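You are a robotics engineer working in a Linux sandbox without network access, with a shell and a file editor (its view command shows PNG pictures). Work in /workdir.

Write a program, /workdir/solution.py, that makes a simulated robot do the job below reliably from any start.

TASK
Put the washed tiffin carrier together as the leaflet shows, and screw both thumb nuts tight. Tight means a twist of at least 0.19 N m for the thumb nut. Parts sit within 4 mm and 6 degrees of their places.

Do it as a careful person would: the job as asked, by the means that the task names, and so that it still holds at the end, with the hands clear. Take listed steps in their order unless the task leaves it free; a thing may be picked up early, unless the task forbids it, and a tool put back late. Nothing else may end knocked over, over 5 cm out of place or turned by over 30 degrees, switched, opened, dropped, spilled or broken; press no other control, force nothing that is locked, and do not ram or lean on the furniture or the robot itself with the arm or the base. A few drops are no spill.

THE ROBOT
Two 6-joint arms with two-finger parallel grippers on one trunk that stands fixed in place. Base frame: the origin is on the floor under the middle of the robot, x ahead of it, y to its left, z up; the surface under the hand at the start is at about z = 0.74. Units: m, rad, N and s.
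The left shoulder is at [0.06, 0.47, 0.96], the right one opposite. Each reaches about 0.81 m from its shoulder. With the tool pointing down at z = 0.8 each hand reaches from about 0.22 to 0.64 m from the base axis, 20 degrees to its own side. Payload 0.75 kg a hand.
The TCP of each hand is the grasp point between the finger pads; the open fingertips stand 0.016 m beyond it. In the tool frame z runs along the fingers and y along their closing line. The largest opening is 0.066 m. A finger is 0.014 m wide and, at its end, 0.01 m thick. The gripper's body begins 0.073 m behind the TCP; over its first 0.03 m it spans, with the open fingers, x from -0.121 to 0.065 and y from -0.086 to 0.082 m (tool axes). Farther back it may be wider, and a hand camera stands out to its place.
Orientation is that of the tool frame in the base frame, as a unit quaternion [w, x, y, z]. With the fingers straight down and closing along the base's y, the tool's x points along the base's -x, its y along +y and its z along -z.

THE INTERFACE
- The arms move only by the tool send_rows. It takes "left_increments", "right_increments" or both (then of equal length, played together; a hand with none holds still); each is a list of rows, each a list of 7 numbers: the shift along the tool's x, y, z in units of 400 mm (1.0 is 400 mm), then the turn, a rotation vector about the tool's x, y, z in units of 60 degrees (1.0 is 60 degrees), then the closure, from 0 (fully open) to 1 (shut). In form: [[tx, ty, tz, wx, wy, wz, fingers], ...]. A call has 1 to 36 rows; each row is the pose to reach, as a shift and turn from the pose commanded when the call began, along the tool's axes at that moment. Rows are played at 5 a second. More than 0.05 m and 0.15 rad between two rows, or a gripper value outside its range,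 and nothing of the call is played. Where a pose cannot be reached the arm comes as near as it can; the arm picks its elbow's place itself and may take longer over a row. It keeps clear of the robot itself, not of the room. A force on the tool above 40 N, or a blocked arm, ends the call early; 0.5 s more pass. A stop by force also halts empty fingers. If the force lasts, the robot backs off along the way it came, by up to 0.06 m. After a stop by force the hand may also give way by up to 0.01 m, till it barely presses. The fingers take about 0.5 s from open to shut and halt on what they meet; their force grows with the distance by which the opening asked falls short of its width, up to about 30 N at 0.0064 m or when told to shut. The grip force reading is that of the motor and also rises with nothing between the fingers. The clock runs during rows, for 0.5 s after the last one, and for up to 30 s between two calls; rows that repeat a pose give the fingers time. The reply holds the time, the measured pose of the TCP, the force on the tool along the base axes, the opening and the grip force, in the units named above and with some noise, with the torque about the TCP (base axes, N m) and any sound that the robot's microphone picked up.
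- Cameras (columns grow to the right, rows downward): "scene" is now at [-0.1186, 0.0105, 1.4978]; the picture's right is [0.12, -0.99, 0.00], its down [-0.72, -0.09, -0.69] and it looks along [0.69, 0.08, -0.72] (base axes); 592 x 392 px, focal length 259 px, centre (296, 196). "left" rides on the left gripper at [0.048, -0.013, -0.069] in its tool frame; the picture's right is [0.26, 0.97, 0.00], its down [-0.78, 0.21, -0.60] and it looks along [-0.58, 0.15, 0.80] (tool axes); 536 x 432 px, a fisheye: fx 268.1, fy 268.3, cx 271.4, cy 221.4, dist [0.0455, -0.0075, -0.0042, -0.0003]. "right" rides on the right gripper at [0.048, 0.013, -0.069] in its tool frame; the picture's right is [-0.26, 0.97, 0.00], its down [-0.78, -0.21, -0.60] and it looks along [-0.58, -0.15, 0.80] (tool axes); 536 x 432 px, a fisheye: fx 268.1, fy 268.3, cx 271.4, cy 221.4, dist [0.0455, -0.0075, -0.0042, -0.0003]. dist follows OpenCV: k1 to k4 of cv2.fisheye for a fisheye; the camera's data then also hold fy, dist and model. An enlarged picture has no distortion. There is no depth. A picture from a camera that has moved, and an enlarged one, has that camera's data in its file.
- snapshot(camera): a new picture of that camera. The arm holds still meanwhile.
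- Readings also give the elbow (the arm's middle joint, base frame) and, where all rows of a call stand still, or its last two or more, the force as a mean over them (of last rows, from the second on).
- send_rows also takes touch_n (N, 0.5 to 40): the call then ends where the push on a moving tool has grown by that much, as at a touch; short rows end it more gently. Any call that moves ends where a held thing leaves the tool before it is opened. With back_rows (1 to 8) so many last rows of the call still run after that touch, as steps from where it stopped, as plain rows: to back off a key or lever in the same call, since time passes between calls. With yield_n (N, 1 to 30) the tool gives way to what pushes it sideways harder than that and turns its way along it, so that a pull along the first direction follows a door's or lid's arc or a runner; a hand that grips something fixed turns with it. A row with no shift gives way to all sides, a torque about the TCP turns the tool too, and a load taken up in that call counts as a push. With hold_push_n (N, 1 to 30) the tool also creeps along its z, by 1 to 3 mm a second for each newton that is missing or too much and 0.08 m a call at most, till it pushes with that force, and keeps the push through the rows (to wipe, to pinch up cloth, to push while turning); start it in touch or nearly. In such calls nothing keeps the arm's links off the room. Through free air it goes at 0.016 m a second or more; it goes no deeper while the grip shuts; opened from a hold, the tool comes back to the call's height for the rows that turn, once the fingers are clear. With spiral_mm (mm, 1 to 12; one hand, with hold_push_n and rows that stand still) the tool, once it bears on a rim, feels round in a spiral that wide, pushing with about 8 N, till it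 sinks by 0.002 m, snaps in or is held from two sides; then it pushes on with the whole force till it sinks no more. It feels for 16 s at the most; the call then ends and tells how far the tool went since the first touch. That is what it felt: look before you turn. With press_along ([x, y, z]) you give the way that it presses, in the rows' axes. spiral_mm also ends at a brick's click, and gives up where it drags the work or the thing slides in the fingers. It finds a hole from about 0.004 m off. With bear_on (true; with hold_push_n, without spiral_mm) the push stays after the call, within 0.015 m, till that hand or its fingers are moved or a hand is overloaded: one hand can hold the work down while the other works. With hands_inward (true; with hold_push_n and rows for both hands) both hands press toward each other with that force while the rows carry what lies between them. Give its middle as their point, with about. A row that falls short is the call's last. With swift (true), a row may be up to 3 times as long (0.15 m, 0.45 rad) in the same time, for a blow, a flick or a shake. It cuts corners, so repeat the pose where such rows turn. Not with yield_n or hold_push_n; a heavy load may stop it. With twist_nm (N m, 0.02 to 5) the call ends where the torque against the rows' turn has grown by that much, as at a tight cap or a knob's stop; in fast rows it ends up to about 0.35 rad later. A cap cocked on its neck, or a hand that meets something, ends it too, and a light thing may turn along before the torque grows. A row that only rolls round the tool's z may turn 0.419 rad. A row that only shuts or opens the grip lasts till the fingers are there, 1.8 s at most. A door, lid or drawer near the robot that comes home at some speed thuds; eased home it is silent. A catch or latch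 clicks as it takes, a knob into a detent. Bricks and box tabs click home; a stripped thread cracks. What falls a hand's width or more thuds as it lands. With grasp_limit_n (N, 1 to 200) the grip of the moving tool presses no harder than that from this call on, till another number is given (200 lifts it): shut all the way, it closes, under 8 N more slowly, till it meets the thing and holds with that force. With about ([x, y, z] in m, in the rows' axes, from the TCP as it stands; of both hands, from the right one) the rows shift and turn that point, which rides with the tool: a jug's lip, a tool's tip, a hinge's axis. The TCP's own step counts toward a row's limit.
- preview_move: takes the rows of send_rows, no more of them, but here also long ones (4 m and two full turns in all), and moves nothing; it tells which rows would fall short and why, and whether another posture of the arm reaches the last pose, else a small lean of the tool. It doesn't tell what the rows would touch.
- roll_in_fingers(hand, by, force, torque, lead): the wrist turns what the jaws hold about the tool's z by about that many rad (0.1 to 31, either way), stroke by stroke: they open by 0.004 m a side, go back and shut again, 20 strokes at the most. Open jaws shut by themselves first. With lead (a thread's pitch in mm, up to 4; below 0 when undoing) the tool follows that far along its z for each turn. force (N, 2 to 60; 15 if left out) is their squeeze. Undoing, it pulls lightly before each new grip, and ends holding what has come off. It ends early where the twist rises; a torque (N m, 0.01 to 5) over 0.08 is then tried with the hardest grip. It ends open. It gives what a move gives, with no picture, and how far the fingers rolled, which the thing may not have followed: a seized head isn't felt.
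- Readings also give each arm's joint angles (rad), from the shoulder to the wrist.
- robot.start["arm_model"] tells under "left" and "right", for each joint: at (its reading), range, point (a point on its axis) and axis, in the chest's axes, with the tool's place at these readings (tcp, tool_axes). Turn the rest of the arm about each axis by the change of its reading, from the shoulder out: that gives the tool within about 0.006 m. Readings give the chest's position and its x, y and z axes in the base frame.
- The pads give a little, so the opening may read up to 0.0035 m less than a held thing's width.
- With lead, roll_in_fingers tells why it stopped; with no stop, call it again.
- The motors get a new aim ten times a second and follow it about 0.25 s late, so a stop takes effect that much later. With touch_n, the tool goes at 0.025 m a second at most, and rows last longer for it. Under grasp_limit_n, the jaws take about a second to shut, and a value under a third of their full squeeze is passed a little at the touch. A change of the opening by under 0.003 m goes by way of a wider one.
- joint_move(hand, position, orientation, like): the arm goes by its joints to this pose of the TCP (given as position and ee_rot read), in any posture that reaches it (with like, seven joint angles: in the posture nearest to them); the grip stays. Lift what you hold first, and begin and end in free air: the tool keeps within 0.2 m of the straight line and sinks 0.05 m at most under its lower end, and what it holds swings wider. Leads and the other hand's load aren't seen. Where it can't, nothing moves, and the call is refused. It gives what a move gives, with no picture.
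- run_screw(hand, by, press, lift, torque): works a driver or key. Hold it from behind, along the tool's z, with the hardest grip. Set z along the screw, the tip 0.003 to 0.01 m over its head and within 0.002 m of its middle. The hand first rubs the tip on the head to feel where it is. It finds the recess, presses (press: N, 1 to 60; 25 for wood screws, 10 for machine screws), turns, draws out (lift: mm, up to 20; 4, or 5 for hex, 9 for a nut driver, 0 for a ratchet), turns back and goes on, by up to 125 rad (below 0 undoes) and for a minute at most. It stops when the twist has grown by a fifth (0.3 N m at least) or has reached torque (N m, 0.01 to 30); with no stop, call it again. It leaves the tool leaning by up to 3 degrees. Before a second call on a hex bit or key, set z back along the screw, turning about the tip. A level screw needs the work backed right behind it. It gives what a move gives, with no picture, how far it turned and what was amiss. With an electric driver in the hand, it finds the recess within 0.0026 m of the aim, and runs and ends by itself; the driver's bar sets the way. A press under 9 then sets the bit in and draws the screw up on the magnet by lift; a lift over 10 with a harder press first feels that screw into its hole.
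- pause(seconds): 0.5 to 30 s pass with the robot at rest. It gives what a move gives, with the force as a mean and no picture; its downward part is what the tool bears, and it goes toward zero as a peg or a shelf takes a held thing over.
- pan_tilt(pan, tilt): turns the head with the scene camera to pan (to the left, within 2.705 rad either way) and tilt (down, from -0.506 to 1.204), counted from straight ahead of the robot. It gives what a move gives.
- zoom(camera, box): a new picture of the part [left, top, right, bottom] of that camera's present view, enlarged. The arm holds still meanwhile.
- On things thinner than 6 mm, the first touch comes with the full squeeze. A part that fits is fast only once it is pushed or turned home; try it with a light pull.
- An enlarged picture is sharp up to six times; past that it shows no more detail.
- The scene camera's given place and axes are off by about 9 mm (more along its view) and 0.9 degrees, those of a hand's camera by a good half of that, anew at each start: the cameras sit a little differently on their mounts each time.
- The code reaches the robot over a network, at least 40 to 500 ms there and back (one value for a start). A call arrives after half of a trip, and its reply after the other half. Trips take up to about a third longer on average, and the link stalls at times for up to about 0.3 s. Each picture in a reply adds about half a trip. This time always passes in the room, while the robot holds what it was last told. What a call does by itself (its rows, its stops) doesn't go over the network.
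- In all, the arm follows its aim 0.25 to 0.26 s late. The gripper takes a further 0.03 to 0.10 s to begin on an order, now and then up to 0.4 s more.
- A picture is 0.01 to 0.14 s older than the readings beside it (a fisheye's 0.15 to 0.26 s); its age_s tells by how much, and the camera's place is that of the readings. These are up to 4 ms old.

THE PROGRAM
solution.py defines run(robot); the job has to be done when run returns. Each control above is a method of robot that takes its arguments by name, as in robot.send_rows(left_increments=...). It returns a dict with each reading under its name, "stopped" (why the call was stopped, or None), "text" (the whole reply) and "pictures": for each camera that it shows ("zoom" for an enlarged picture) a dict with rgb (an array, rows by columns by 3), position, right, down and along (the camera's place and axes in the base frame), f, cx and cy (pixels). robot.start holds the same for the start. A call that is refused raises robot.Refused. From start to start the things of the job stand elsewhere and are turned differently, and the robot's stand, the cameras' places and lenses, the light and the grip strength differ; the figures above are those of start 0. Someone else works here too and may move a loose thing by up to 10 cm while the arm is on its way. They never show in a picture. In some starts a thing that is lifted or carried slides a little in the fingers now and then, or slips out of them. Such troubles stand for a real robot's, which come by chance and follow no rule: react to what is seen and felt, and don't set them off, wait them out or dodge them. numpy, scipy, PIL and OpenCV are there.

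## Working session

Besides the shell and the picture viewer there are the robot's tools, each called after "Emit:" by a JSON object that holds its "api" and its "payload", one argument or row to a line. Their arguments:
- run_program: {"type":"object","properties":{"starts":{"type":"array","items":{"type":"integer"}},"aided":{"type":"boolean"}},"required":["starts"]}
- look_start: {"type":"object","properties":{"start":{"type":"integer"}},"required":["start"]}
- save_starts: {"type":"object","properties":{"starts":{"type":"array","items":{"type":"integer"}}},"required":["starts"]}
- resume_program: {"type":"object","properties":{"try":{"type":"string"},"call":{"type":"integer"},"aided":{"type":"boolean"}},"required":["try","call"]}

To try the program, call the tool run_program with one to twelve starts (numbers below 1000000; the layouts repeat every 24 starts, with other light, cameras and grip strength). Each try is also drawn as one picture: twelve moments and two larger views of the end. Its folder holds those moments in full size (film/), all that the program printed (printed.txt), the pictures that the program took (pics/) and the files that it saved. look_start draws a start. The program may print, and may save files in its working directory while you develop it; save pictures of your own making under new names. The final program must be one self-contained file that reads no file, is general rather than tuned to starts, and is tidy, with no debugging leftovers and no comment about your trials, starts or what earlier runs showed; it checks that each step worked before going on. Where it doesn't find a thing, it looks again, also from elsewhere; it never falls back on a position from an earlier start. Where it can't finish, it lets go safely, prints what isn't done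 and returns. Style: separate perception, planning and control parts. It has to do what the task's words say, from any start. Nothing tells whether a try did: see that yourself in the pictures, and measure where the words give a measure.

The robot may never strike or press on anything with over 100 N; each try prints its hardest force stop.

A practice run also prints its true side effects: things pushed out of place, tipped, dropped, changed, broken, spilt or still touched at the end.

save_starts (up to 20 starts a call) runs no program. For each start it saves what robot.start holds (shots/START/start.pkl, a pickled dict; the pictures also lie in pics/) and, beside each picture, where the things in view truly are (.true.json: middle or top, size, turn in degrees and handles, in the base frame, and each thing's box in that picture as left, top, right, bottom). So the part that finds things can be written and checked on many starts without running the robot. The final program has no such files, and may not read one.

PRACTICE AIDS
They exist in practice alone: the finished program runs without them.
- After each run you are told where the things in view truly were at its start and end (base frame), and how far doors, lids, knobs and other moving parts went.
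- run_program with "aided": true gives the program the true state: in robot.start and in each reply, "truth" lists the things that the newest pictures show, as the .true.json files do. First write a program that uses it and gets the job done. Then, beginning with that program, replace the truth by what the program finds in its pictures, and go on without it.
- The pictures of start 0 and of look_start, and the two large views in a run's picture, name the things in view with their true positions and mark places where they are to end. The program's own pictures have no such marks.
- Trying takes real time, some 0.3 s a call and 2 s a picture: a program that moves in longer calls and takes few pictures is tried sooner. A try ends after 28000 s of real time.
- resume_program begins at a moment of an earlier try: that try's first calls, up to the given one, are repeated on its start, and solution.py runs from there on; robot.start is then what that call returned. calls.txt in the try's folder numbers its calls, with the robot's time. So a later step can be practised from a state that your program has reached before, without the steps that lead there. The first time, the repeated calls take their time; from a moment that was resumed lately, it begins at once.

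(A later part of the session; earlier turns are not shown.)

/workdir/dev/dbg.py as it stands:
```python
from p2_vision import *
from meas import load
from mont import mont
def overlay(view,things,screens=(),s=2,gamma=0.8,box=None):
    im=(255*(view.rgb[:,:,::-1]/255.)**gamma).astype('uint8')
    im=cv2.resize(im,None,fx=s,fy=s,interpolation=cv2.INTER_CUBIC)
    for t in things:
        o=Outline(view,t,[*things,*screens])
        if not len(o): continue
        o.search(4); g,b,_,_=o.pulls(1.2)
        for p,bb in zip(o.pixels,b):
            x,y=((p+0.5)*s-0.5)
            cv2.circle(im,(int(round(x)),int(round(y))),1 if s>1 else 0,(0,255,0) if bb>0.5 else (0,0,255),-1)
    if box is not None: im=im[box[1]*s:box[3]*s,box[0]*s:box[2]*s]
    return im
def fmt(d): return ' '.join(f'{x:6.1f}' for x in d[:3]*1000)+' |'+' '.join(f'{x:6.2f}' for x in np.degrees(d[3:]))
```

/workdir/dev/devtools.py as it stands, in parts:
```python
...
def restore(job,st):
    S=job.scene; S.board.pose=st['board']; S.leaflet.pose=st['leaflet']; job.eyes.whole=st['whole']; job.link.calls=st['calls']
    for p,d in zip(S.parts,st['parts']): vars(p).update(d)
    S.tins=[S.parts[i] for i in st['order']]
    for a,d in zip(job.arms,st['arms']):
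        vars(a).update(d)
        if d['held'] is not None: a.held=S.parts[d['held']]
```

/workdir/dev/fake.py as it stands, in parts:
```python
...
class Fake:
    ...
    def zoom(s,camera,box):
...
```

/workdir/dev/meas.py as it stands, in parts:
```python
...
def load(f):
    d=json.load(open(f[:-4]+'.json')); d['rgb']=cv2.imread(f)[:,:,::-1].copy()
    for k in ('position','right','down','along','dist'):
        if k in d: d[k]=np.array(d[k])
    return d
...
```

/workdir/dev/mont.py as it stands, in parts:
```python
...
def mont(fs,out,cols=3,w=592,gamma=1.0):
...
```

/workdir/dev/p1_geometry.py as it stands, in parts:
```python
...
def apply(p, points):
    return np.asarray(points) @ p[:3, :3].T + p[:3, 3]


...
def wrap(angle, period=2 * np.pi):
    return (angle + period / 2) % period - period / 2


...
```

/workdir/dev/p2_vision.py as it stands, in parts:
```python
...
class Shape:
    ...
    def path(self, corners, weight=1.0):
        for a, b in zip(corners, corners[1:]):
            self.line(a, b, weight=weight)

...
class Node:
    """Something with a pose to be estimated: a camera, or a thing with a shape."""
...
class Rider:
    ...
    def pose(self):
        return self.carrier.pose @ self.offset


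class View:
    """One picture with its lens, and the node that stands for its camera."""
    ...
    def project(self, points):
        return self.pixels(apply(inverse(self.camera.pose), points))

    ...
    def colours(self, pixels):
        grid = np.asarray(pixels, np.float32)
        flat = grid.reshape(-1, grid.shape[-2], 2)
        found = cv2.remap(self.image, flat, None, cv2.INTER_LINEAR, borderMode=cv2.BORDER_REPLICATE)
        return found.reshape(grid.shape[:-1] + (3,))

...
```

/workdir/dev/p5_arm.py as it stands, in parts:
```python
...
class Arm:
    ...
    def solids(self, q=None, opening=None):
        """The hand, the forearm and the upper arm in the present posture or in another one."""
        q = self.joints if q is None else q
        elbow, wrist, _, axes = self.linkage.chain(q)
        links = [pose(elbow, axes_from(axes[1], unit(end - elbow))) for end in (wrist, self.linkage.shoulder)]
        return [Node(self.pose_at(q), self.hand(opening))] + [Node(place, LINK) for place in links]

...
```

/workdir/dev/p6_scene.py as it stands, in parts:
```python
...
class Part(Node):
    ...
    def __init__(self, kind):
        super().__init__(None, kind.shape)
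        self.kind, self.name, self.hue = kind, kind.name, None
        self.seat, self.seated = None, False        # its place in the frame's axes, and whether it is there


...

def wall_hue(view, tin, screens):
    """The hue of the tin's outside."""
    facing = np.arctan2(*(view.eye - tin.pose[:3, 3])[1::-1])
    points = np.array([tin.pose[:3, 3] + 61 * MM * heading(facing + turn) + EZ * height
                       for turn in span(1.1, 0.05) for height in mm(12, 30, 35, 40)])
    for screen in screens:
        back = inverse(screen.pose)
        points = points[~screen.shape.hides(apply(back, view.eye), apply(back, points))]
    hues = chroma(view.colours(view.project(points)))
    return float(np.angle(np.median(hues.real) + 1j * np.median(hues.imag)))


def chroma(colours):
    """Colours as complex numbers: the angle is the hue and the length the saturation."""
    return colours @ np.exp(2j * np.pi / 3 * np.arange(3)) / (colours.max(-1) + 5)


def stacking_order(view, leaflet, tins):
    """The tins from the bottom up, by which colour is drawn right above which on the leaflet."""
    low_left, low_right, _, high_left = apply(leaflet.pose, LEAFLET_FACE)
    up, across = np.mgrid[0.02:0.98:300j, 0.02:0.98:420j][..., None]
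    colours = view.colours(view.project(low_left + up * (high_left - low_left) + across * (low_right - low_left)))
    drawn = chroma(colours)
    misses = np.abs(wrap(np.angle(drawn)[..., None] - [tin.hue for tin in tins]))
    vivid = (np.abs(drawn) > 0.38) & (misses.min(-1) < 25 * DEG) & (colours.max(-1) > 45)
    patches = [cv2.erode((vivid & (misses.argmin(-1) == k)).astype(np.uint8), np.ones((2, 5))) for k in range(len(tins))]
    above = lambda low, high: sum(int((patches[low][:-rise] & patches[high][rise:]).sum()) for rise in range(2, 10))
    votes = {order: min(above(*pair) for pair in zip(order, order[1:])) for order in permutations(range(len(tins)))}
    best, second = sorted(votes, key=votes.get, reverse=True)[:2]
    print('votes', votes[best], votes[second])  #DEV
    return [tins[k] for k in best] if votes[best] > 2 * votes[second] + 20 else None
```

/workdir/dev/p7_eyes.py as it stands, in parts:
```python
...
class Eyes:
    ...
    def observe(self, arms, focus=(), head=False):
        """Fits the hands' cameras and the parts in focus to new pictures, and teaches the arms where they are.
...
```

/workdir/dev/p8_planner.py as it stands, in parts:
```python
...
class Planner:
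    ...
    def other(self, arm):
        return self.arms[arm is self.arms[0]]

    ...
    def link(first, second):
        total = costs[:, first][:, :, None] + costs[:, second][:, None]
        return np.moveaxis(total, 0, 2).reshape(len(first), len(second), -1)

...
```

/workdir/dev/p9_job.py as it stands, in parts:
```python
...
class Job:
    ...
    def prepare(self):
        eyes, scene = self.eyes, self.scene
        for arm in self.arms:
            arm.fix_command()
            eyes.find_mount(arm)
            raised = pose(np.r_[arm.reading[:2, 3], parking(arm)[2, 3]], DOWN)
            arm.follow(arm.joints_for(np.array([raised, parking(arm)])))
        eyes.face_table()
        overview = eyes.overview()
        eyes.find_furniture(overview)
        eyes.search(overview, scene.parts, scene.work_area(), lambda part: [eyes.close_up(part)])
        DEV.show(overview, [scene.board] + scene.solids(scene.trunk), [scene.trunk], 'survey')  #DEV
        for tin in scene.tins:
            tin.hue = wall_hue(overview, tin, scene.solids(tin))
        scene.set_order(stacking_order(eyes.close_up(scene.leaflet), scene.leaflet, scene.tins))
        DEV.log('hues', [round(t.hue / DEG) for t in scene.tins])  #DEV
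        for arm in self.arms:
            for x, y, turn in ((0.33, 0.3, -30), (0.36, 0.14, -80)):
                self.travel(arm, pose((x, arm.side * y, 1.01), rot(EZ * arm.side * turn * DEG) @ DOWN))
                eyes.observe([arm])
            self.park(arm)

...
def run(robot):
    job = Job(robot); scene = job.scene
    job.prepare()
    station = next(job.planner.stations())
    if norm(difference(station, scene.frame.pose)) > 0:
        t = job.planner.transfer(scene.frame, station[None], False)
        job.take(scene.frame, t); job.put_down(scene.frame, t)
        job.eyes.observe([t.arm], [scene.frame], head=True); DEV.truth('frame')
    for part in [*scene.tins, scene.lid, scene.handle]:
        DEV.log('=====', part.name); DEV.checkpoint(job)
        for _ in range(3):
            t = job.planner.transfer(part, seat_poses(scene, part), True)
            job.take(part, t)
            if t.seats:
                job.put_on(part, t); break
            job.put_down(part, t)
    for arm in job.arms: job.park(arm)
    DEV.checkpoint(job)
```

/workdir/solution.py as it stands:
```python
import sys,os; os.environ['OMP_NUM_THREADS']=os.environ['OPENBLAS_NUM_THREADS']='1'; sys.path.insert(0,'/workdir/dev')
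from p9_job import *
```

```bash
cd /workdir/dev; df -h /workdir | tail -1; du -sh ../runs; cat >> devtools.py <<'E'
class Recorder:
    """Wraps the robot and writes every reply to tape.pkl."""
    def __init__(s,robot):
        s.robot=robot; s.Refused=robot.Refused; s.start=robot.start; s.f=open('tape.pkl','wb'); s.put('start',{},robot.start)
    def put(s,name,args,r):
        r=dict(r); r['pictures']={k:dict(p,rgb=cv2.imencode('.png',np.asarray(p['rgb']))[1]) for k,p in (r.get('pictures') or {}).items()}
        pickle.dump((name,args,r),s.f); s.f.flush()
    def __getattr__(s,name):
        def call(**a):
            r=getattr(s.robot,name)(**a); s.put(name,a,r); return r
        return call
def tape(folder):
    out=[]
    with open(folder+'/tape.pkl','rb') as f:
        while True:
            try: out.append(pickle.load(f))
            except EOFError: return out
def unpack(r): return dict(r,pictures={k:dict(p,rgb=cv2.imdecode(p['rgb'],1)) for k,p in r['pictures'].items()})
class End(BaseException): pass
class Replay:
    class Refused(Exception): pass
    def __init__(s,folder,first=0,last=10**9):
        s.T=tape(folder); s.start=dict(unpack(s.T[0][2])); s.i=first; s.last=min(last,len(s.T)-1)
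        for n,a,r in s.T[1:first+1]: s.start.update({k:v for k,v in r.items() if k!='pictures'})
    def __getattr__(s,name):
        def call(**a):
            s.i+=1
            if s.i>s.last: raise End('end of tape')
            n,_,r=s.T[s.i]
            if n!=name: raise End(f'tape has {n} at {s.i}, asked {name}')
            return unpack(r)
        return call
E
sed -i "s/    job = Job(robot); scene = job.scene/    job = Job(DEV.Recorder(robot)); scene = job.scene/" p9_job.py
cat > /tmp/a.py <<'E'
import sys; sys.path.insert(0,'/workdir/dev')
from p7_eyes import *; import glob,json
f=sorted(glob.glob('/workdir/runs/015_start0/pics/*zoom.png'))
im=cv2.imread(f[-1])[:,:,::-1].astype(float)
for y in range(288,340,2): c=chroma(im[y,318]); print(y,im[y,318].astype(int),round(abs(c),2),round(np.angle(c)/DEG),end=' | ')
for g in f[2:5]:
    im=cv2.imread(g)[:,:,::-1].astype(float); print()
    for y in range(215,260,8): c=chroma(im[y,296]); print(y,im[y,296].astype(int),round(abs(c),2),round(np.angle(c)/DEG),end=' | ')
E
python3 /tmp/a.py
```

```text
/dev/vda        252G  2.3G   79G   3% /
730M	../runs
288 [158 146 129] 0.15 36 | 290 [174 161 141] 0.16 37 | 292 [177 162 140] 0.18 36 | 294 [176 161 138] 0.18 37 | 296 [179 165 142] 0.18 38 | 298 [109  95  79] 0.23 32 | 300 [112  72  65] 0.38 8 | 302 [99 38 33] 0.61 4 | 304 [101  39  35] 0.6 3 | 306 [90 43 39] 0.52 4 | 308 [76 40 36] 0.47 5 | 310 [93 41 38] 0.55 3 | 312 [87 54 40] 0.45 17 | 314 [135 106  58] 0.48 38 | 316 [135  99  33] 0.64 40 | 318 [135 101  38] 0.61 40 | 320 [92 68 28] 0.58 38 | 322 [95 71 31] 0.56 38 | 324 [129 100  51] 0.51 38 | 326 [91 90 69] 0.22 58 | 328 [42 65 45] 0.31 127 | 330 [43 69 46] 0.33 126 | 332 [47 67 48] 0.27 123 | 334 [46 55 43] 0.18 106 | 336 [49 64 47] 0.23 114 | 338 [42 57 39] 0.27 111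 | 
215 [226 211 190] 0.14 35 | 223 [222 207 186] 0.14 35 | 231 [214 199 179] 0.14 35 | 239 [42 34 37] 0.15 -22 | 247 [112  33  22] 0.73 6 | 255 [111  34  22] 0.72 7 | 
215 [215 201 180] 0.14 37 | 223 [208 195 174] 0.14 38 | 231 [202 189 169] 0.14 37 | 239 [37 36 39] 0.06 -101 | 247 [46 80 46] 0.4 120 | 255 [47 77 45] 0.38 117 | 
215 [233 218 199] 0.12 34 | 223 [231 218 197] 0.13 38 | 231 [227 213 192] 0.13 37 | 239 [219 205 185] 0.13 36 | 247 [212 199 178] 0.14 38 | 255 [200 186 168] 0.14 34 | 
```

```bash
cd /workdir/dev; python3 - <<'E'
s=open('p6_scene.py').read()
s=s.replace('''def wall_hue(view, tin, screens):
    """The hue of the tin's outside."""''','''def wall_colour(view, tin, screens):
    """The colour of the tin's outside."""''')
s=s.replace('''    hues = chroma(view.colours(view.project(points)))
    return float(np.angle(np.median(hues.real) + 1j * np.median(hues.imag)))
''','''    return np.median(view.colours(view.project(points)), axis=0)
''')
s=s.replace('''    drawn = chroma(colours)
    misses = np.abs(wrap(np.angle(drawn)[..., None] - [tin.hue for tin in tins]))
    vivid = (np.abs(drawn) > 0.38) & (misses.min(-1) < 25 * DEG) & (colours.max(-1) > 45)
''','''    white_balance = 200 / np.median(colours, axis=(0, 1))
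    drawn, real = chroma(colours * white_balance), chroma(np.array([tin.colour for tin in tins]) * white_balance)
    misses = np.abs(np.angle(drawn[..., None] / real))
    vivid = (np.abs(drawn) > 0.17) & (misses.min(-1) < 35 * DEG)
''')
s=s.replace("self.kind, self.name, self.hue =","self.kind, self.name, self.colour =")
open('p6_scene.py','w').write(s)
s=open('p9_job.py').read()
s=s.replace("tin.hue = wall_hue(","tin.colour = wall_colour(").replace("[round(t.hue / DEG) for t in scene.tins]","[t.colour.round() for t in scene.tins]")
open('p9_job.py','w').write(s)
E
python3 -c "import p9_job"
```

```text
(no output)
```

Emit:
{"api": "run_program", "payload": {
  "starts": [0],
  "aided": true
}}

```text
start 0: the program ran to its end; ended at 657 s after 219 calls; force stops 0; side effects: none; picture: runs/016_start0/film.png
truly, at the start (base frame, m): carrier frame middle [0.379, 0.065, 0.841], turned -90.0 degrees; food tin middle [0.56, -0.151, 0.777], turned 89.0 degrees; food tin middle [0.264, 0.29, 0.777], turned -68.0 degrees; food tin middle [0.539, 0.342, 0.777], turned 63.0 degrees; tin lid middle [0.274, -0.193, 0.766], turned 95.0 degrees; carrying handle middle [0.524, 0.065, 0.786], turned -87.0 degrees; thumb nut middle [0.248, -0.093, 0.758], turned 86.0 degrees; thumb nut middle [0.22, 0.145, 0.758], turned -110.0 degrees; brown draining board middle [0.399, 0.065, 0.745], turned -90.0 degrees; tiffin carrier leaflet middle [0.767, 0.111, 0.873], turned -87.0 degrees
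truly, at the end (base frame, m): carrier frame middle [0.368, 0.031, 0.841], turned -94.0 degrees; food tin middle [0.369, 0.032, 0.783], turned 86.0 degrees; food tin middle [0.369, 0.031, 0.833], turned 87.0 degrees; food tin middle [0.37, 0.031, 0.883], turned 86.0 degrees; tin lid middle [0.37, 0.032, 0.921], turned -6.0 degrees; carrying handle middle [0.369, 0.03, 0.951], turned -94.0 degrees; thumb nut middle [0.248, -0.093, 0.758], turned 86.0 degrees; thumb nut middle [0.22, 0.145, 0.758], turned -110.0 degrees
   likely tin [(0.82, 0), (0.82, 0), (0.77, 0), (0.55, 1), (0.65, 2)]
  tin sweep 0.00 fit 0.81 [ 0.557 -0.155  0.751]
  tin sweep 0.00 fit 0.82 [0.536 0.34  0.751]
  tin sweep 0.00 fit 0.81 [0.26  0.287 0.751]
   likely lid [(0.79, 0)]
  lid sweep 0.00 fit 0.82 [ 0.271 -0.198  0.75 ]
   likely frame [(0.83, 0), (0.0, 0)]
  frame sweep 0.00 fit 0.83 [0.376 0.061 0.751]
   likely handle [(0.83, 0), (0.79, 93), (0.13, 90), (0.6, 86), (0.69, 0)]
  handle sweep 0.00 fit 0.83 [0.522 0.062 0.751]
   likely nut [(0.83, 5), (0.75, 0), (0.66, 77), (0.64, 91), (0.67, 90), (0.83, 89)]
  nut sweep 0.00 fit 0.77 [0.216 0.142 0.75 ]
  nut sweep 0.00 fit 0.78 [0.2   0.391 0.753]
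votes 889 0
   station [-0.012 -0.038  0.     0.     0.     0.   ] 0.56
   plan frame [(0, 0, 0, 1)] [np.float64(0.0), np.float64(0.0)] 2
   plan tin [(1, 55, 0, 1)] [np.float64(0.15), np.float64(0.15)] 2
   plan tin [(0, 52, 0, 1)] [np.float64(0.04), np.float64(0.0)] 2
   plan tin [(0, 52, 0, 1)] [np.float64(0.0), np.float64(0.0)] 2
   plan lid [(1, 43, 0, 12)] [np.float64(0.14), np.float64(0.14)] 2
   plan handle [(0, 42, 0, 1)] [np.float64(0.6), np.float64(0.14)] 14
```

```bash
cd /workdir/runs/016_start0; grep -v picture log.txt | grep -v truth | sed 's/  */ /g; s/np.float64//g' | cut -c1-130 | head -120
```

```text
 0.9 #2 mount left 3.8 -4.9 -0.4 | 0.28 -0.12 0.21 0.8562771844402091
 7.7 #5 mount right 2.0 0.7 7.0 | 0.04 0.23 -0.00 0.8572375240165032
 15.6 #19 hues [array([57., 74., 46.], dtype=float32), array([89., 70., 37.], dtype=float32), array([98., 42., 29.], dtype=float32
 52.7 #21 obs left surprise -2.3 -4.0 10.7 | -1.01 0.30 -2.49 fit 0.77 of 1051 []
 59.1 #23 obs left surprise -0.7 -1.7 -8.1 | -0.18 -0.45 0.18 fit 0.81 of 1161 []
 71.8 #26 obs right surprise -3.9 -9.5 2.0 | -1.32 0.31 -2.40 fit 0.81 of 710 []
 77.9 #28 obs right surprise -1.6 0.0 -0.0 | -0.37 0.03 -0.23 fit 0.80 of 1492 []
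 94.3 #32 obs left surprise -1.4 -2.5 -1.5 | -0.68 -0.83 0.10 fit 0.77 of 1290 [0.83]
 100.0 #33 at grasp -0.5 -0.6 0.2 | 0.06 0.03 -0.05
 101.4 #34 gripped 0.0055 29.7 -0.2 -0.4 0.3 | 0.06 0.03 -0.16
 103.3 #35 lifted 0.0055 -0.2 1.0 -4.8 | 0.55 0.23 -0.02
 103.3 #37 obs left surprise -1.9 0.2 -0.3 | -0.06 -0.24 0.07 fit 0.77 of 939 [0.83]
 103.3 #37 in hand -0.9 1.1 0.3 | -0.53 -0.09 -0.27
 117.9 #43 obs left surprise -0.1 -0.6 0.3 | -0.06 -0.20 0.04 fit 0.77 of 1372 [0.83]
 117.9 #43 ===== tin
 117.9 #43 checkpoint 43
 135.7 #47 obs right surprise 0.9 0.6 -0.1 | 0.08 -0.16 -0.32 fit 0.76 of 1335 [0.76]
 141.6 #48 at grasp -0.3 -0.1 0.3 | 0.11 0.08 0.28
 143.0 #49 gripped 0.0049 30.1 -0.0 -0.1 0.6 | 0.19 0.04 -0.05
 145.6 #50 lifted 0.0048 -0.6 0.1 -0.8 | 0.10 -0.04 -0.00
 145.6 #52 obs right surprise -0.1 0.9 0.1 | -0.24 0.15 -0.11 fit 0.80 of 277 [0.74]
 145.6 #52 in hand -1.0 1.6 0.8 | -1.42 0.04 -2.90
 162.4 #57 obs right surprise -2.4 -0.1 -0.1 | -0.04 0.31 -0.14 fit 0.76 of 500 [0.72 0.83]
 162.4 #57 obs left surprise -2.7 1.2 -5.3 | 0.17 -0.50 0.63 fit 0.81 of 760 [0.72 0.83]
 172.3 #58 hover read -1.3 -0.4 -1.2 | -0.18 0.32 -0.08
 172.3 #61 obs right surprise -0.2 -0.4 0.3 | -0.11 0.01 -0.07 fit 0.79 of 417 [0.73 0.83]
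 172.3 #61 obs left surprise 0.2 0.2 -0.2 | -0.05 0.12 0.06 fit 0.81 of 721 [0.73 0.83]
 172.3 #61 hover seen -1.6 1.3 -1.1 | 0.15 0.59 -0.37 miss 2.0
 183.4 #62 hover read -0.8 -0.3 -1.5 | -0.02 0.24 -0.01
 183.4 #65 obs right surprise -0.3 -0.2 -0.0 | -0.04 0.13 -0.01 fit 0.79 of 416 [0.73 0.84]
 183.4 #65 obs left surprise -0.1 0.2 -0.4 | 0.04 0.04 0.02 fit 0.82 of 715 [0.73 0.84]
 183.4 #65 hover seen -0.6 1.4 -2.1 | 0.30 0.06 0.05 miss 1.4
 193.5 #66 hover read -0.4 0.5 -1.0 | 0.13 0.29 0.13
 193.5 #69 obs right surprise 0.1 -0.0 -0.0 | 0.01 -0.10 -0.01 fit 0.79 of 419 [0.74 0.83]
 193.5 #69 obs left surprise -0.1 0.1 -0.1 | -0.05 0.04 -0.06 fit 0.81 of 714 [0.74 0.83]
 193.5 #69 hover seen 1.0 0.2 -1.3 | 0.13 -0.23 0.14 miss 0.8
 203.5 #70 entered read 0.1 -0.2 -1.3 | -0.23 0.16 -0.15
 203.5 #73 obs right surprise -0.1 0.1 -0.2 | 0.02 0.18 0.02 fit 0.80 of 387 [0.74 0.84]
 203.5 #73 obs left surprise -0.0 0.1 -0.1 | -0.08 0.02 0.01 fit 0.82 of 687 [0.74 0.84]
 203.5 #73 entered seen -0.4 0.2 -1.9 | 0.43 0.12 -0.12
 216.3 #74 down read -0.4 0.8 1.3 | 0.33 0.14 0.05
 220.7 #79 obs right surprise -0.7 -0.6 -0.3 | -0.17 0.01 -0.04 fit 0.79 of 1435 [0.78 0.83]
 220.7 #79 obs left surprise 0.2 -0.1 0.1 | -0.04 0.01 -0.02 fit 0.81 of 993 [0.78 0.83]
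 220.7 #79 seated 1.4 -0.7 0.7 | 0.13 -0.08 -0.17 [0.7833380927368447, 0.8267367046444708]
 220.7 #79 ===== tin
 220.7 #79 checkpoint 79
 247.4 #84 obs left surprise -0.3 -0.8 -1.6 | 0.10 0.31 -0.07 fit 0.72 of 937 [0.69]
 252.7 #85 at grasp 0.2 1.0 0.3 | 0.06 0.05 -0.22
 254.1 #86 gripped 0.0046 29.9 0.3 0.8 0.4 | 0.15 -0.01 -0.22
 256.6 #87 lifted 0.0042 -0.5 0.9 -0.5 | 0.17 0.15 -0.05
 256.6 #89 obs left surprise -0.9 -1.2 0.4 | -0.03 -0.06 0.23 fit 0.83 of 131 [0.79]
 256.6 #89 in hand -2.4 -0.4 0.3 | -0.04 0.34 2.59
 278.8 #95 obs left surprise 1.1 -0.0 0.1 | -0.21 0.14 0.05 fit 0.77 of 690 [0.78 0.83]
 278.8 #95 obs right surprise 0.7 -1.0 -1.6 | 0.07 0.28 0.07 fit 0.79 of 984 [0.78 0.83]
 291.4 #96 hover read -0.4 1.8 -0.5 | 0.18 0.16 -0.03
 291.4 #99 obs left surprise -0.0 -0.3 0.6 | -0.04 -0.03 0.04 fit 0.74 of 755 [0.77 0.82]
 291.4 #99 obs right surprise 0.5 -0.4 0.1 | 0.11 0.04 0.07 fit 0.78 of 917 [0.77 0.82]
 291.4 #99 hover seen 1.5 0.7 -0.7 | -0.05 -0.31 -0.12 miss 1.6
 303.4 #100 hover read -1.1 0.7 -0.1 | 0.22 0.17 -0.12
 303.4 #103 obs left surprise 0.1 0.1 -0.1 | -0.09 -0.02 0.10 fit 0.75 of 749 [0.77 0.83]
 303.4 #103 obs right surprise 0.3 0.2 0.1 | 0.02 0.03 0.01 fit 0.78 of 915 [0.77 0.83]
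 303.4 #103 hover seen 0.7 1.4 -0.9 | 0.03 -0.13 0.17 miss 1.7
 314.4 #104 hover read -0.2 -0.9 -1.2 | -0.11 -0.06 0.01
 314.4 #107 obs left surprise -0.3 0.3 -0.1 | 0.01 0.08 0.03 fit 0.74 of 755 [0.78 0.83]
 314.4 #107 obs right surprise 0.1 0.1 0.1 | 0.03 0.02 0.02 fit 0.78 of 912 [0.78 0.83]
 314.4 #107 hover seen -0.6 0.1 -1.1 | 0.19 -0.02 -0.15 miss 0.6
 324.7 #108 entered read -0.2 0.4 -1.7 | 0.22 0.18 0.19
 324.7 #111 obs left surprise -0.0 0.0 -0.1 | 0.01 0.18 -0.11 fit 0.75 of 768 [0.77 0.84]
 324.7 #111 obs right surprise 0.0 0.1 0.1 | 0.03 -0.01 -0.02 fit 0.79 of 916 [0.77 0.84]
 324.7 #111 entered seen 0.4 0.7 -2.0 | 0.22 -0.09 0.13
 336.4 #112 down read 0.8 -0.3 0.4 | -0.16 -0.02 -0.12
 341.1 #117 obs left surprise -0.0 0.0 -0.6 | 0.04 0.00 -0.07 fit 0.74 of 1676 [0.76 0.83]
 341.1 #117 obs right surprise 0.2 0.1 0.0 | 0.02 0.02 -0.03 fit 0.76 of 1349 [0.76 0.83]
 341.1 #117 seated 0.0 -1.0 0.2 | -0.11 -0.03 0.35 [0.7622540321271394, 0.8319628361555897]
 341.1 #117 ===== tin
 341.1 #117 checkpoint 117
 362.5 #121 obs left surprise 1.5 0.4 -0.6 | -0.34 0.00 -0.33 fit 0.78 of 1333 [0.77]
 368.6 #122 at grasp -0.5 1.2 0.0 | 0.02 0.07 -0.01
 370.0 #123 gripped 0.0044 30.3 -0.5 1.2 0.3 | -0.04 0.17 -0.01
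 372.6 #124 lifted 0.0045 -0.1 0.2 -1.2 | 0.13 0.12 -0.00
 372.6 #126 obs left surprise -0.8 0.0 -0.3 | -0.05 -0.34 0.17 fit 0.84 of 198 [0.79]
 372.6 #126 in hand -2.6 -1.1 0.0 | -0.05 0.03 1.61
 390.0 #131 obs left surprise 0.3 0.0 0.1 | -0.04 0.05 -0.01 fit 0.75 of 1013 [0.78 0.83]
 390.0 #131 obs right surprise -0.1 -0.0 0.0 | -0.04 -0.02 -0.02 fit 0.76 of 1227 [0.78 0.83]
 403.0 #132 hover read 0.2 0.1 -0.9 | -0.07 0.08 -0.05
 403.0 #135 obs left surprise 0.1 0.0 -0.1 | -0.01 0.04 -0.08 fit 0.73 of 1103 [0.78 0.83]
 403.0 #135 obs right surprise -0.0 0.1 0.2 | -0.02 0.08 0.10 fit 0.75 of 1117 [0.78 0.83]
 403.0 #135 hover seen -0.2 0.2 -1.0 | -0.02 -0.00 -0.07 miss 0.4
 413.7 #136 entered read -0.3 -0.5 -1.2 | 0.03 0.01 0.25
 413.7 #139 obs left surprise -0.0 0.2 -0.2 | -0.05 0.11 -0.12 fit 0.72 of 1150 [0.77 0.83]
 413.7 #139 obs right surprise 0.1 -0.1 0.1 | -0.06 -0.02 0.04 fit 0.76 of 1096 [0.77 0.83]
 413.7 #139 entered seen 0.0 0.5 -1.5 | 0.15 0.01 0.21
 425.0 #140 down read -0.0 -0.4 0.6 | -0.14 -0.04 -0.08
 429.3 #145 obs left surprise -0.0 -0.1 -0.1 | -0.08 -0.12 0.00 fit 0.73 of 1856 [0.78 0.83]
 429.3 #145 obs right surprise 0.2 -0.0 0.2 | -0.04 -0.01 0.02 fit 0.76 of 1495 [0.78 0.83]
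 429.3 #145 seated -0.5 -0.5 0.8 | -0.07 0.01 0.22 [0.7797380051810546, 0.8260399346376321]
 429.3 #145 ===== lid
 429.3 #145 checkpoint 145
 449.9 #149 obs right surprise -0.1 -1.2 -0.2 | -0.13 0.21 0.02 fit 0.77 of 741 [0.72]
 455.4 #150 at grasp 0.1 0.6 0.8 | 0.15 -0.04 0.06
 456.8 #151 gripped 0.0225 30.4 -0.1 0.2 0.8 | -0.05 0.02 0.20
 459.4 #152 lifted 0.0225 0.1 -0.3 -1.1 | -0.01 -0.08 -0.06
 459.4 #154 obs right surprise 0.2 -0.1 -0.1 | -0.13 -0.05 0.08 fit 0.72 of 461 [0.68]
 459.4 #154 in hand 0.1 -0.1 -1.0 | 1.48 0.40 2.84
 475.9 #159 obs right surprise -1.2 1.4 -0.3 | -0.04 0.16 0.27 fit 0.77 of 443 [0.65 0.8 ]
 475.9 #159 obs left surprise -0.1 0.7 -0.5 | 0.03 -0.02 0.13 fit 0.78 of 1475 [0.65 0.8 ]
 486.7 #160 hover read 0.3 0.4 -0.4 | 0.01 -0.08 0.01
 486.7 #163 obs right surprise -0.3 -0.1 -0.9 | -0.01 -0.15 0.15 fit 0.79 of 518 [0.65 0.8 ]
 486.7 #163 obs left surprise -0.2 0.1 0.5 | 0.02 0.04 -0.03 fit 0.78 of 1431 [0.65 0.8 ]
 486.7 #163 hover seen -0.3 0.4 -0.9 | 1.34 0.88 1.22 miss 2.0
 496.4 #164 hover read 0.7 -0.5 -1.0 | -0.05 -0.10 -0.18
 496.4 #167 obs right surprise -0.2 -0.2 -0.3 | -0.01 0.01 0.11 fit 0.80 of 536 [0.66 0.8 ]
 496.4 #167 obs left surprise -0.1 0.1 -0.1 | 0.03 -0.07 0.06 fit 0.78 of 1430 [0.66 0.8 ]
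 496.4 #167 hover seen 0.3 0.9 -1.4 | 0.10 -0.07 2.35 miss 3.9
 507.7 #168 hover read -0.6 -0.2 -2.1 | -0.11 0.17 0.05
 507.7 #171 obs right surprise -0.3 -0.0 -0.2 | -0.08 0.04 0.07 fit 0.80 of 487 [0.66 0.81]
 507.7 #171 obs left surprise -0.1 -0.0 0.1 | 0.01 0.07 -0.05 fit 0.78 of 1430 [0.66 0.81]
 507.7 #171 hover seen 0.8 -0.7 -1.5 | -0.29 -0.22 -0.66 miss 1.7
 517.7 #172 hover read 0.7 -0.6 -1.1 | 0.09 -0.10 -0.16
 517.7 #175 obs right surprise -0.0 0.2 -0.2 | -0.09 -0.00 0.04 fit 0.81 of 502 [0.66 0.81]
```

View /workdir/runs/016_start0/film.png

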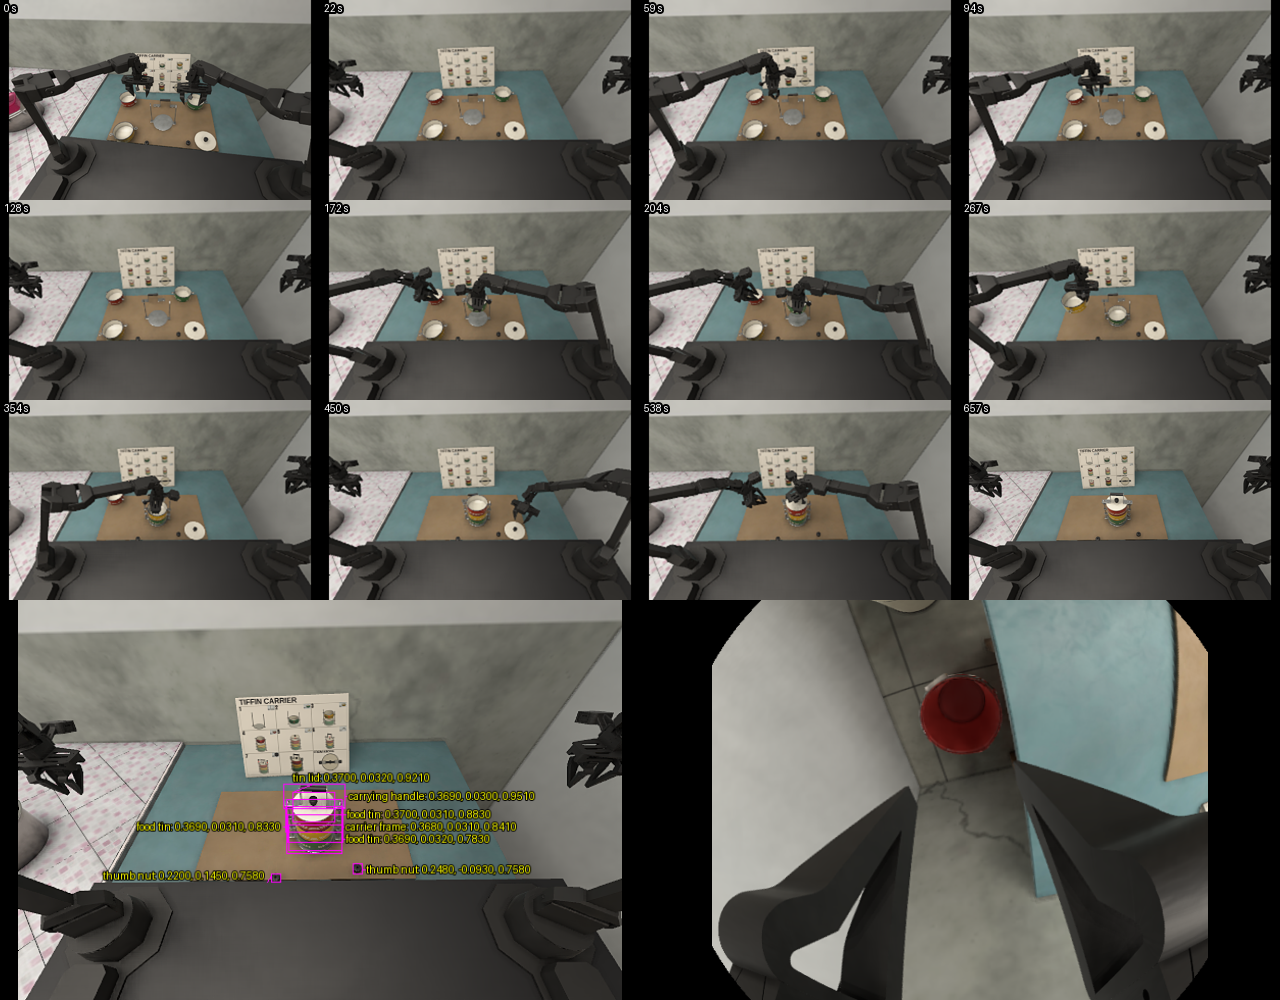

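```bash
cd /workdir
cd runs/016_start0; grep -v picture log.txt | grep -v "obs " | sed 's/  */ /g; s/np.float64//g' | cut -c1-130 | tail -24; cd /workdir/dev; cat > /tmp/a.py <<'E'
import sys,pickle,os; sys.path.insert(0,'/workdir/dev'); os.chdir('/tmp')
from p9_job import *; from mont import mont
F='/workdir/runs/016_start0'; T=DEV.tape(F); st=pickle.load(open(F+'/state219.pkl','rb'))
R=DEV.Replay(F); job=Job(R); DEV.restore(job,st); ims=[]
for i,(n,a,r) in enumerate(T):
    if i in (60,72,77,98,110,134,162,209,213) and n=='snapshot':
        job.link.readings.update(r); arm=[x for x in job.arms if x.name==a['camera']][0]; o=job.planner.other(arm)
        v=View(DEV.unpack(r)['pictures'][arm.name],Node(arm.pose@arm.mount)); im=(255*(v.rgb[:,:,::-1]/255.)**0.5).astype('uint8').copy()
        im=cv2.resize(im,None,fx=2,fy=2,interpolation=cv2.INTER_CUBIC); h=o.solids()[0]
        for planes in h.shape.hulls:
            c=h.shape.corners; c=c[(c@planes[:,:3].T+planes[:,3]).max(1)<1e-5]
            cv2.polylines(im,[cv2.convexHull((v.project(apply(h.pose,c))*2).astype(np.int32))],True,(0,255,255),1)
        p=(v.project(h.pose[:3,3])*2).astype(int); ims.append(np.pad(im,((400,400),(400,400),(0,0)))[max(p[1]+400-330,0):p[1]+400+70,p[0]+400-230:p[0]+400+230]); print(i)
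mont(ims[:8],'/workdir/tmp/m.png',4,460)
E
python3 /tmp/a.py
```

```text
 527.3 #176 hover read 1.6 0.0 -1.4 | -0.10 -0.04 0.05
 527.3 #179 hover seen -0.4 1.5 -1.6 | -0.10 -0.06 2.49 miss 4.8
 537.7 #180 entered read 1.0 0.5 1.0 | 0.09 -0.24 0.10
 537.7 #183 entered seen -1.1 0.5 0.8 | 0.57 0.26 0.90
 548.0 #184 down read 0.8 1.3 0.3 | 0.37 -0.47 0.33
 552.5 #189 seated -1.5 1.2 0.3 | 0.34 0.33 -1.30 [0.7501640809155161, 0.8108039731906121]
 552.5 #189 truth tin lid [0.37, 0.032, 0.921] -6.0 0 [0.905, 0.937]
 552.5 #189 truth carrier frame [0.368, 0.031, 0.841] -94.0 0 [0.75, 0.931]
 552.5 #189 ===== handle
 552.5 #189 checkpoint 189
 583.6 #194 at grasp 0.4 -0.1 1.2 | 0.00 -0.05 0.05
 584.9 #195 gripped 0.015 30.3 0.3 0.2 1.1 | -0.01 -0.07 -0.03
 587.5 #196 lifted 0.015 0.8 -0.6 0.4 | -0.04 -0.14 -0.02
 587.5 #198 in hand -0.1 0.7 -0.2 | -0.77 -0.19 -0.33
 587.5 #198 truth carrying handle [0.525, 0.065, 0.827] -87.0 1 [0.79, 0.863]
 613.3 #204 hover read 0.1 0.7 -1.4 | 0.28 0.12 -0.03
 613.3 #207 hover seen 0.3 -0.5 -0.7 | 0.13 -0.16 0.05 miss 0.6
 623.7 #208 entered read 0.3 0.9 -1.2 | 0.17 0.10 -0.01
 623.7 #211 entered seen 1.5 0.9 -1.3 | -0.00 -0.28 0.11
 633.8 #212 down read 0.1 -0.9 2.2 | -0.61 -0.28 0.02
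 638.6 #217 seated -1.6 -0.3 2.0 | -0.29 -0.02 -0.13 [0.8090944364941677, 0.8150927516164329]
 638.6 #217 truth carrying handle [0.369, 0.03, 0.951] -94.0 0 [0.915, 0.987]
 638.6 #217 truth carrier frame [0.368, 0.031, 0.841] -94.0 0 [0.75, 0.931]
 657.2 #219 checkpoint 219
60
72
77
98
110
134
162
209Traceback (most recent call last):
  File "/tmp/a.py", line 14, in <module>
    mont(ims[:8],'/workdir/tmp/m.png',4,460)
    ~~~~^^^^^^^^^^^^^^^^^^^^^^^^^^^^^^^^^^^^
  File "/workdir/dev/mont.py", line 6, in mont
    im=cv2.resize(im,(w,int(im.shape[0]*w/im.shape[1])),interpolation=cv2.INTER_AREA)
                            ~~~~~~~~~~~~~^~~~~~~~~~~~
ZeroDivisionError: division by zero
```

```bash
cd /workdir/dev; sed -i 's/mont(ims\[:8\]/mont([i for i in ims if i.size][:8]/' /tmp/a.py; python3 /tmp/a.py >/dev/null
```

```text
(no output)
```

View /workdir/tmp/m.png

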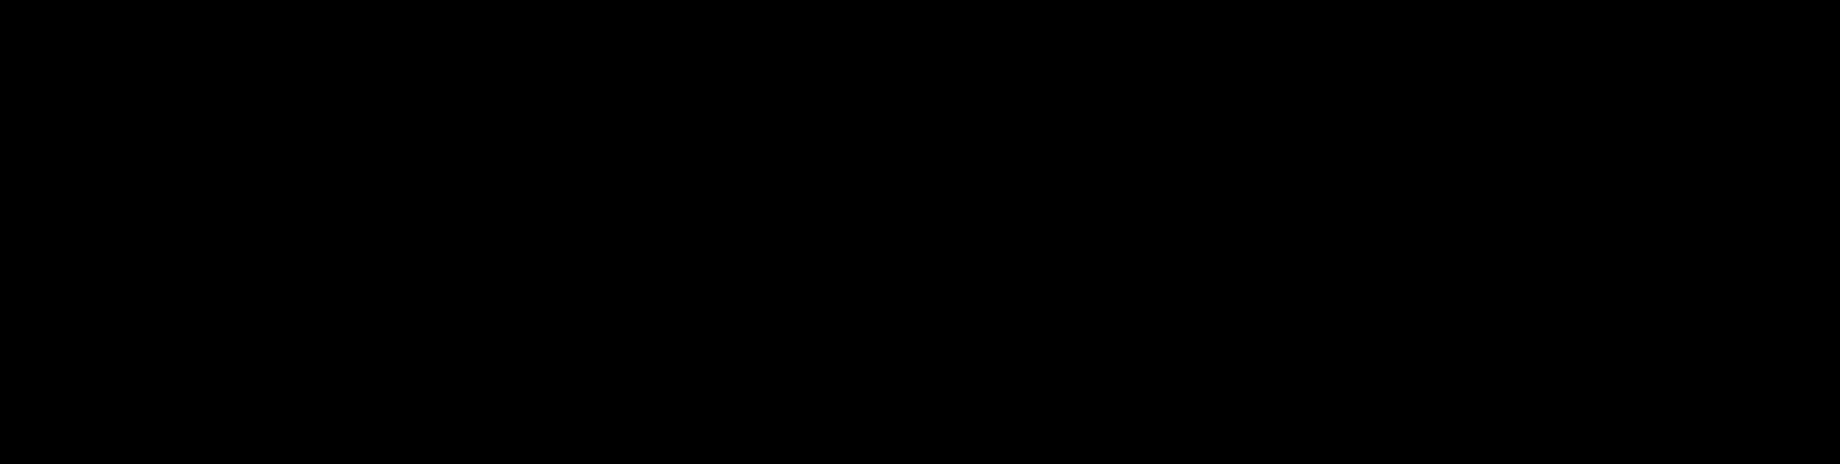

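```bash
cd /workdir/dev; sed -i 's/^    if i in (60/    job.link.readings.update(r)\n    if i in (60/' /tmp/a.py; python3 /tmp/a.py >/dev/null
```

```text
(no output)
```

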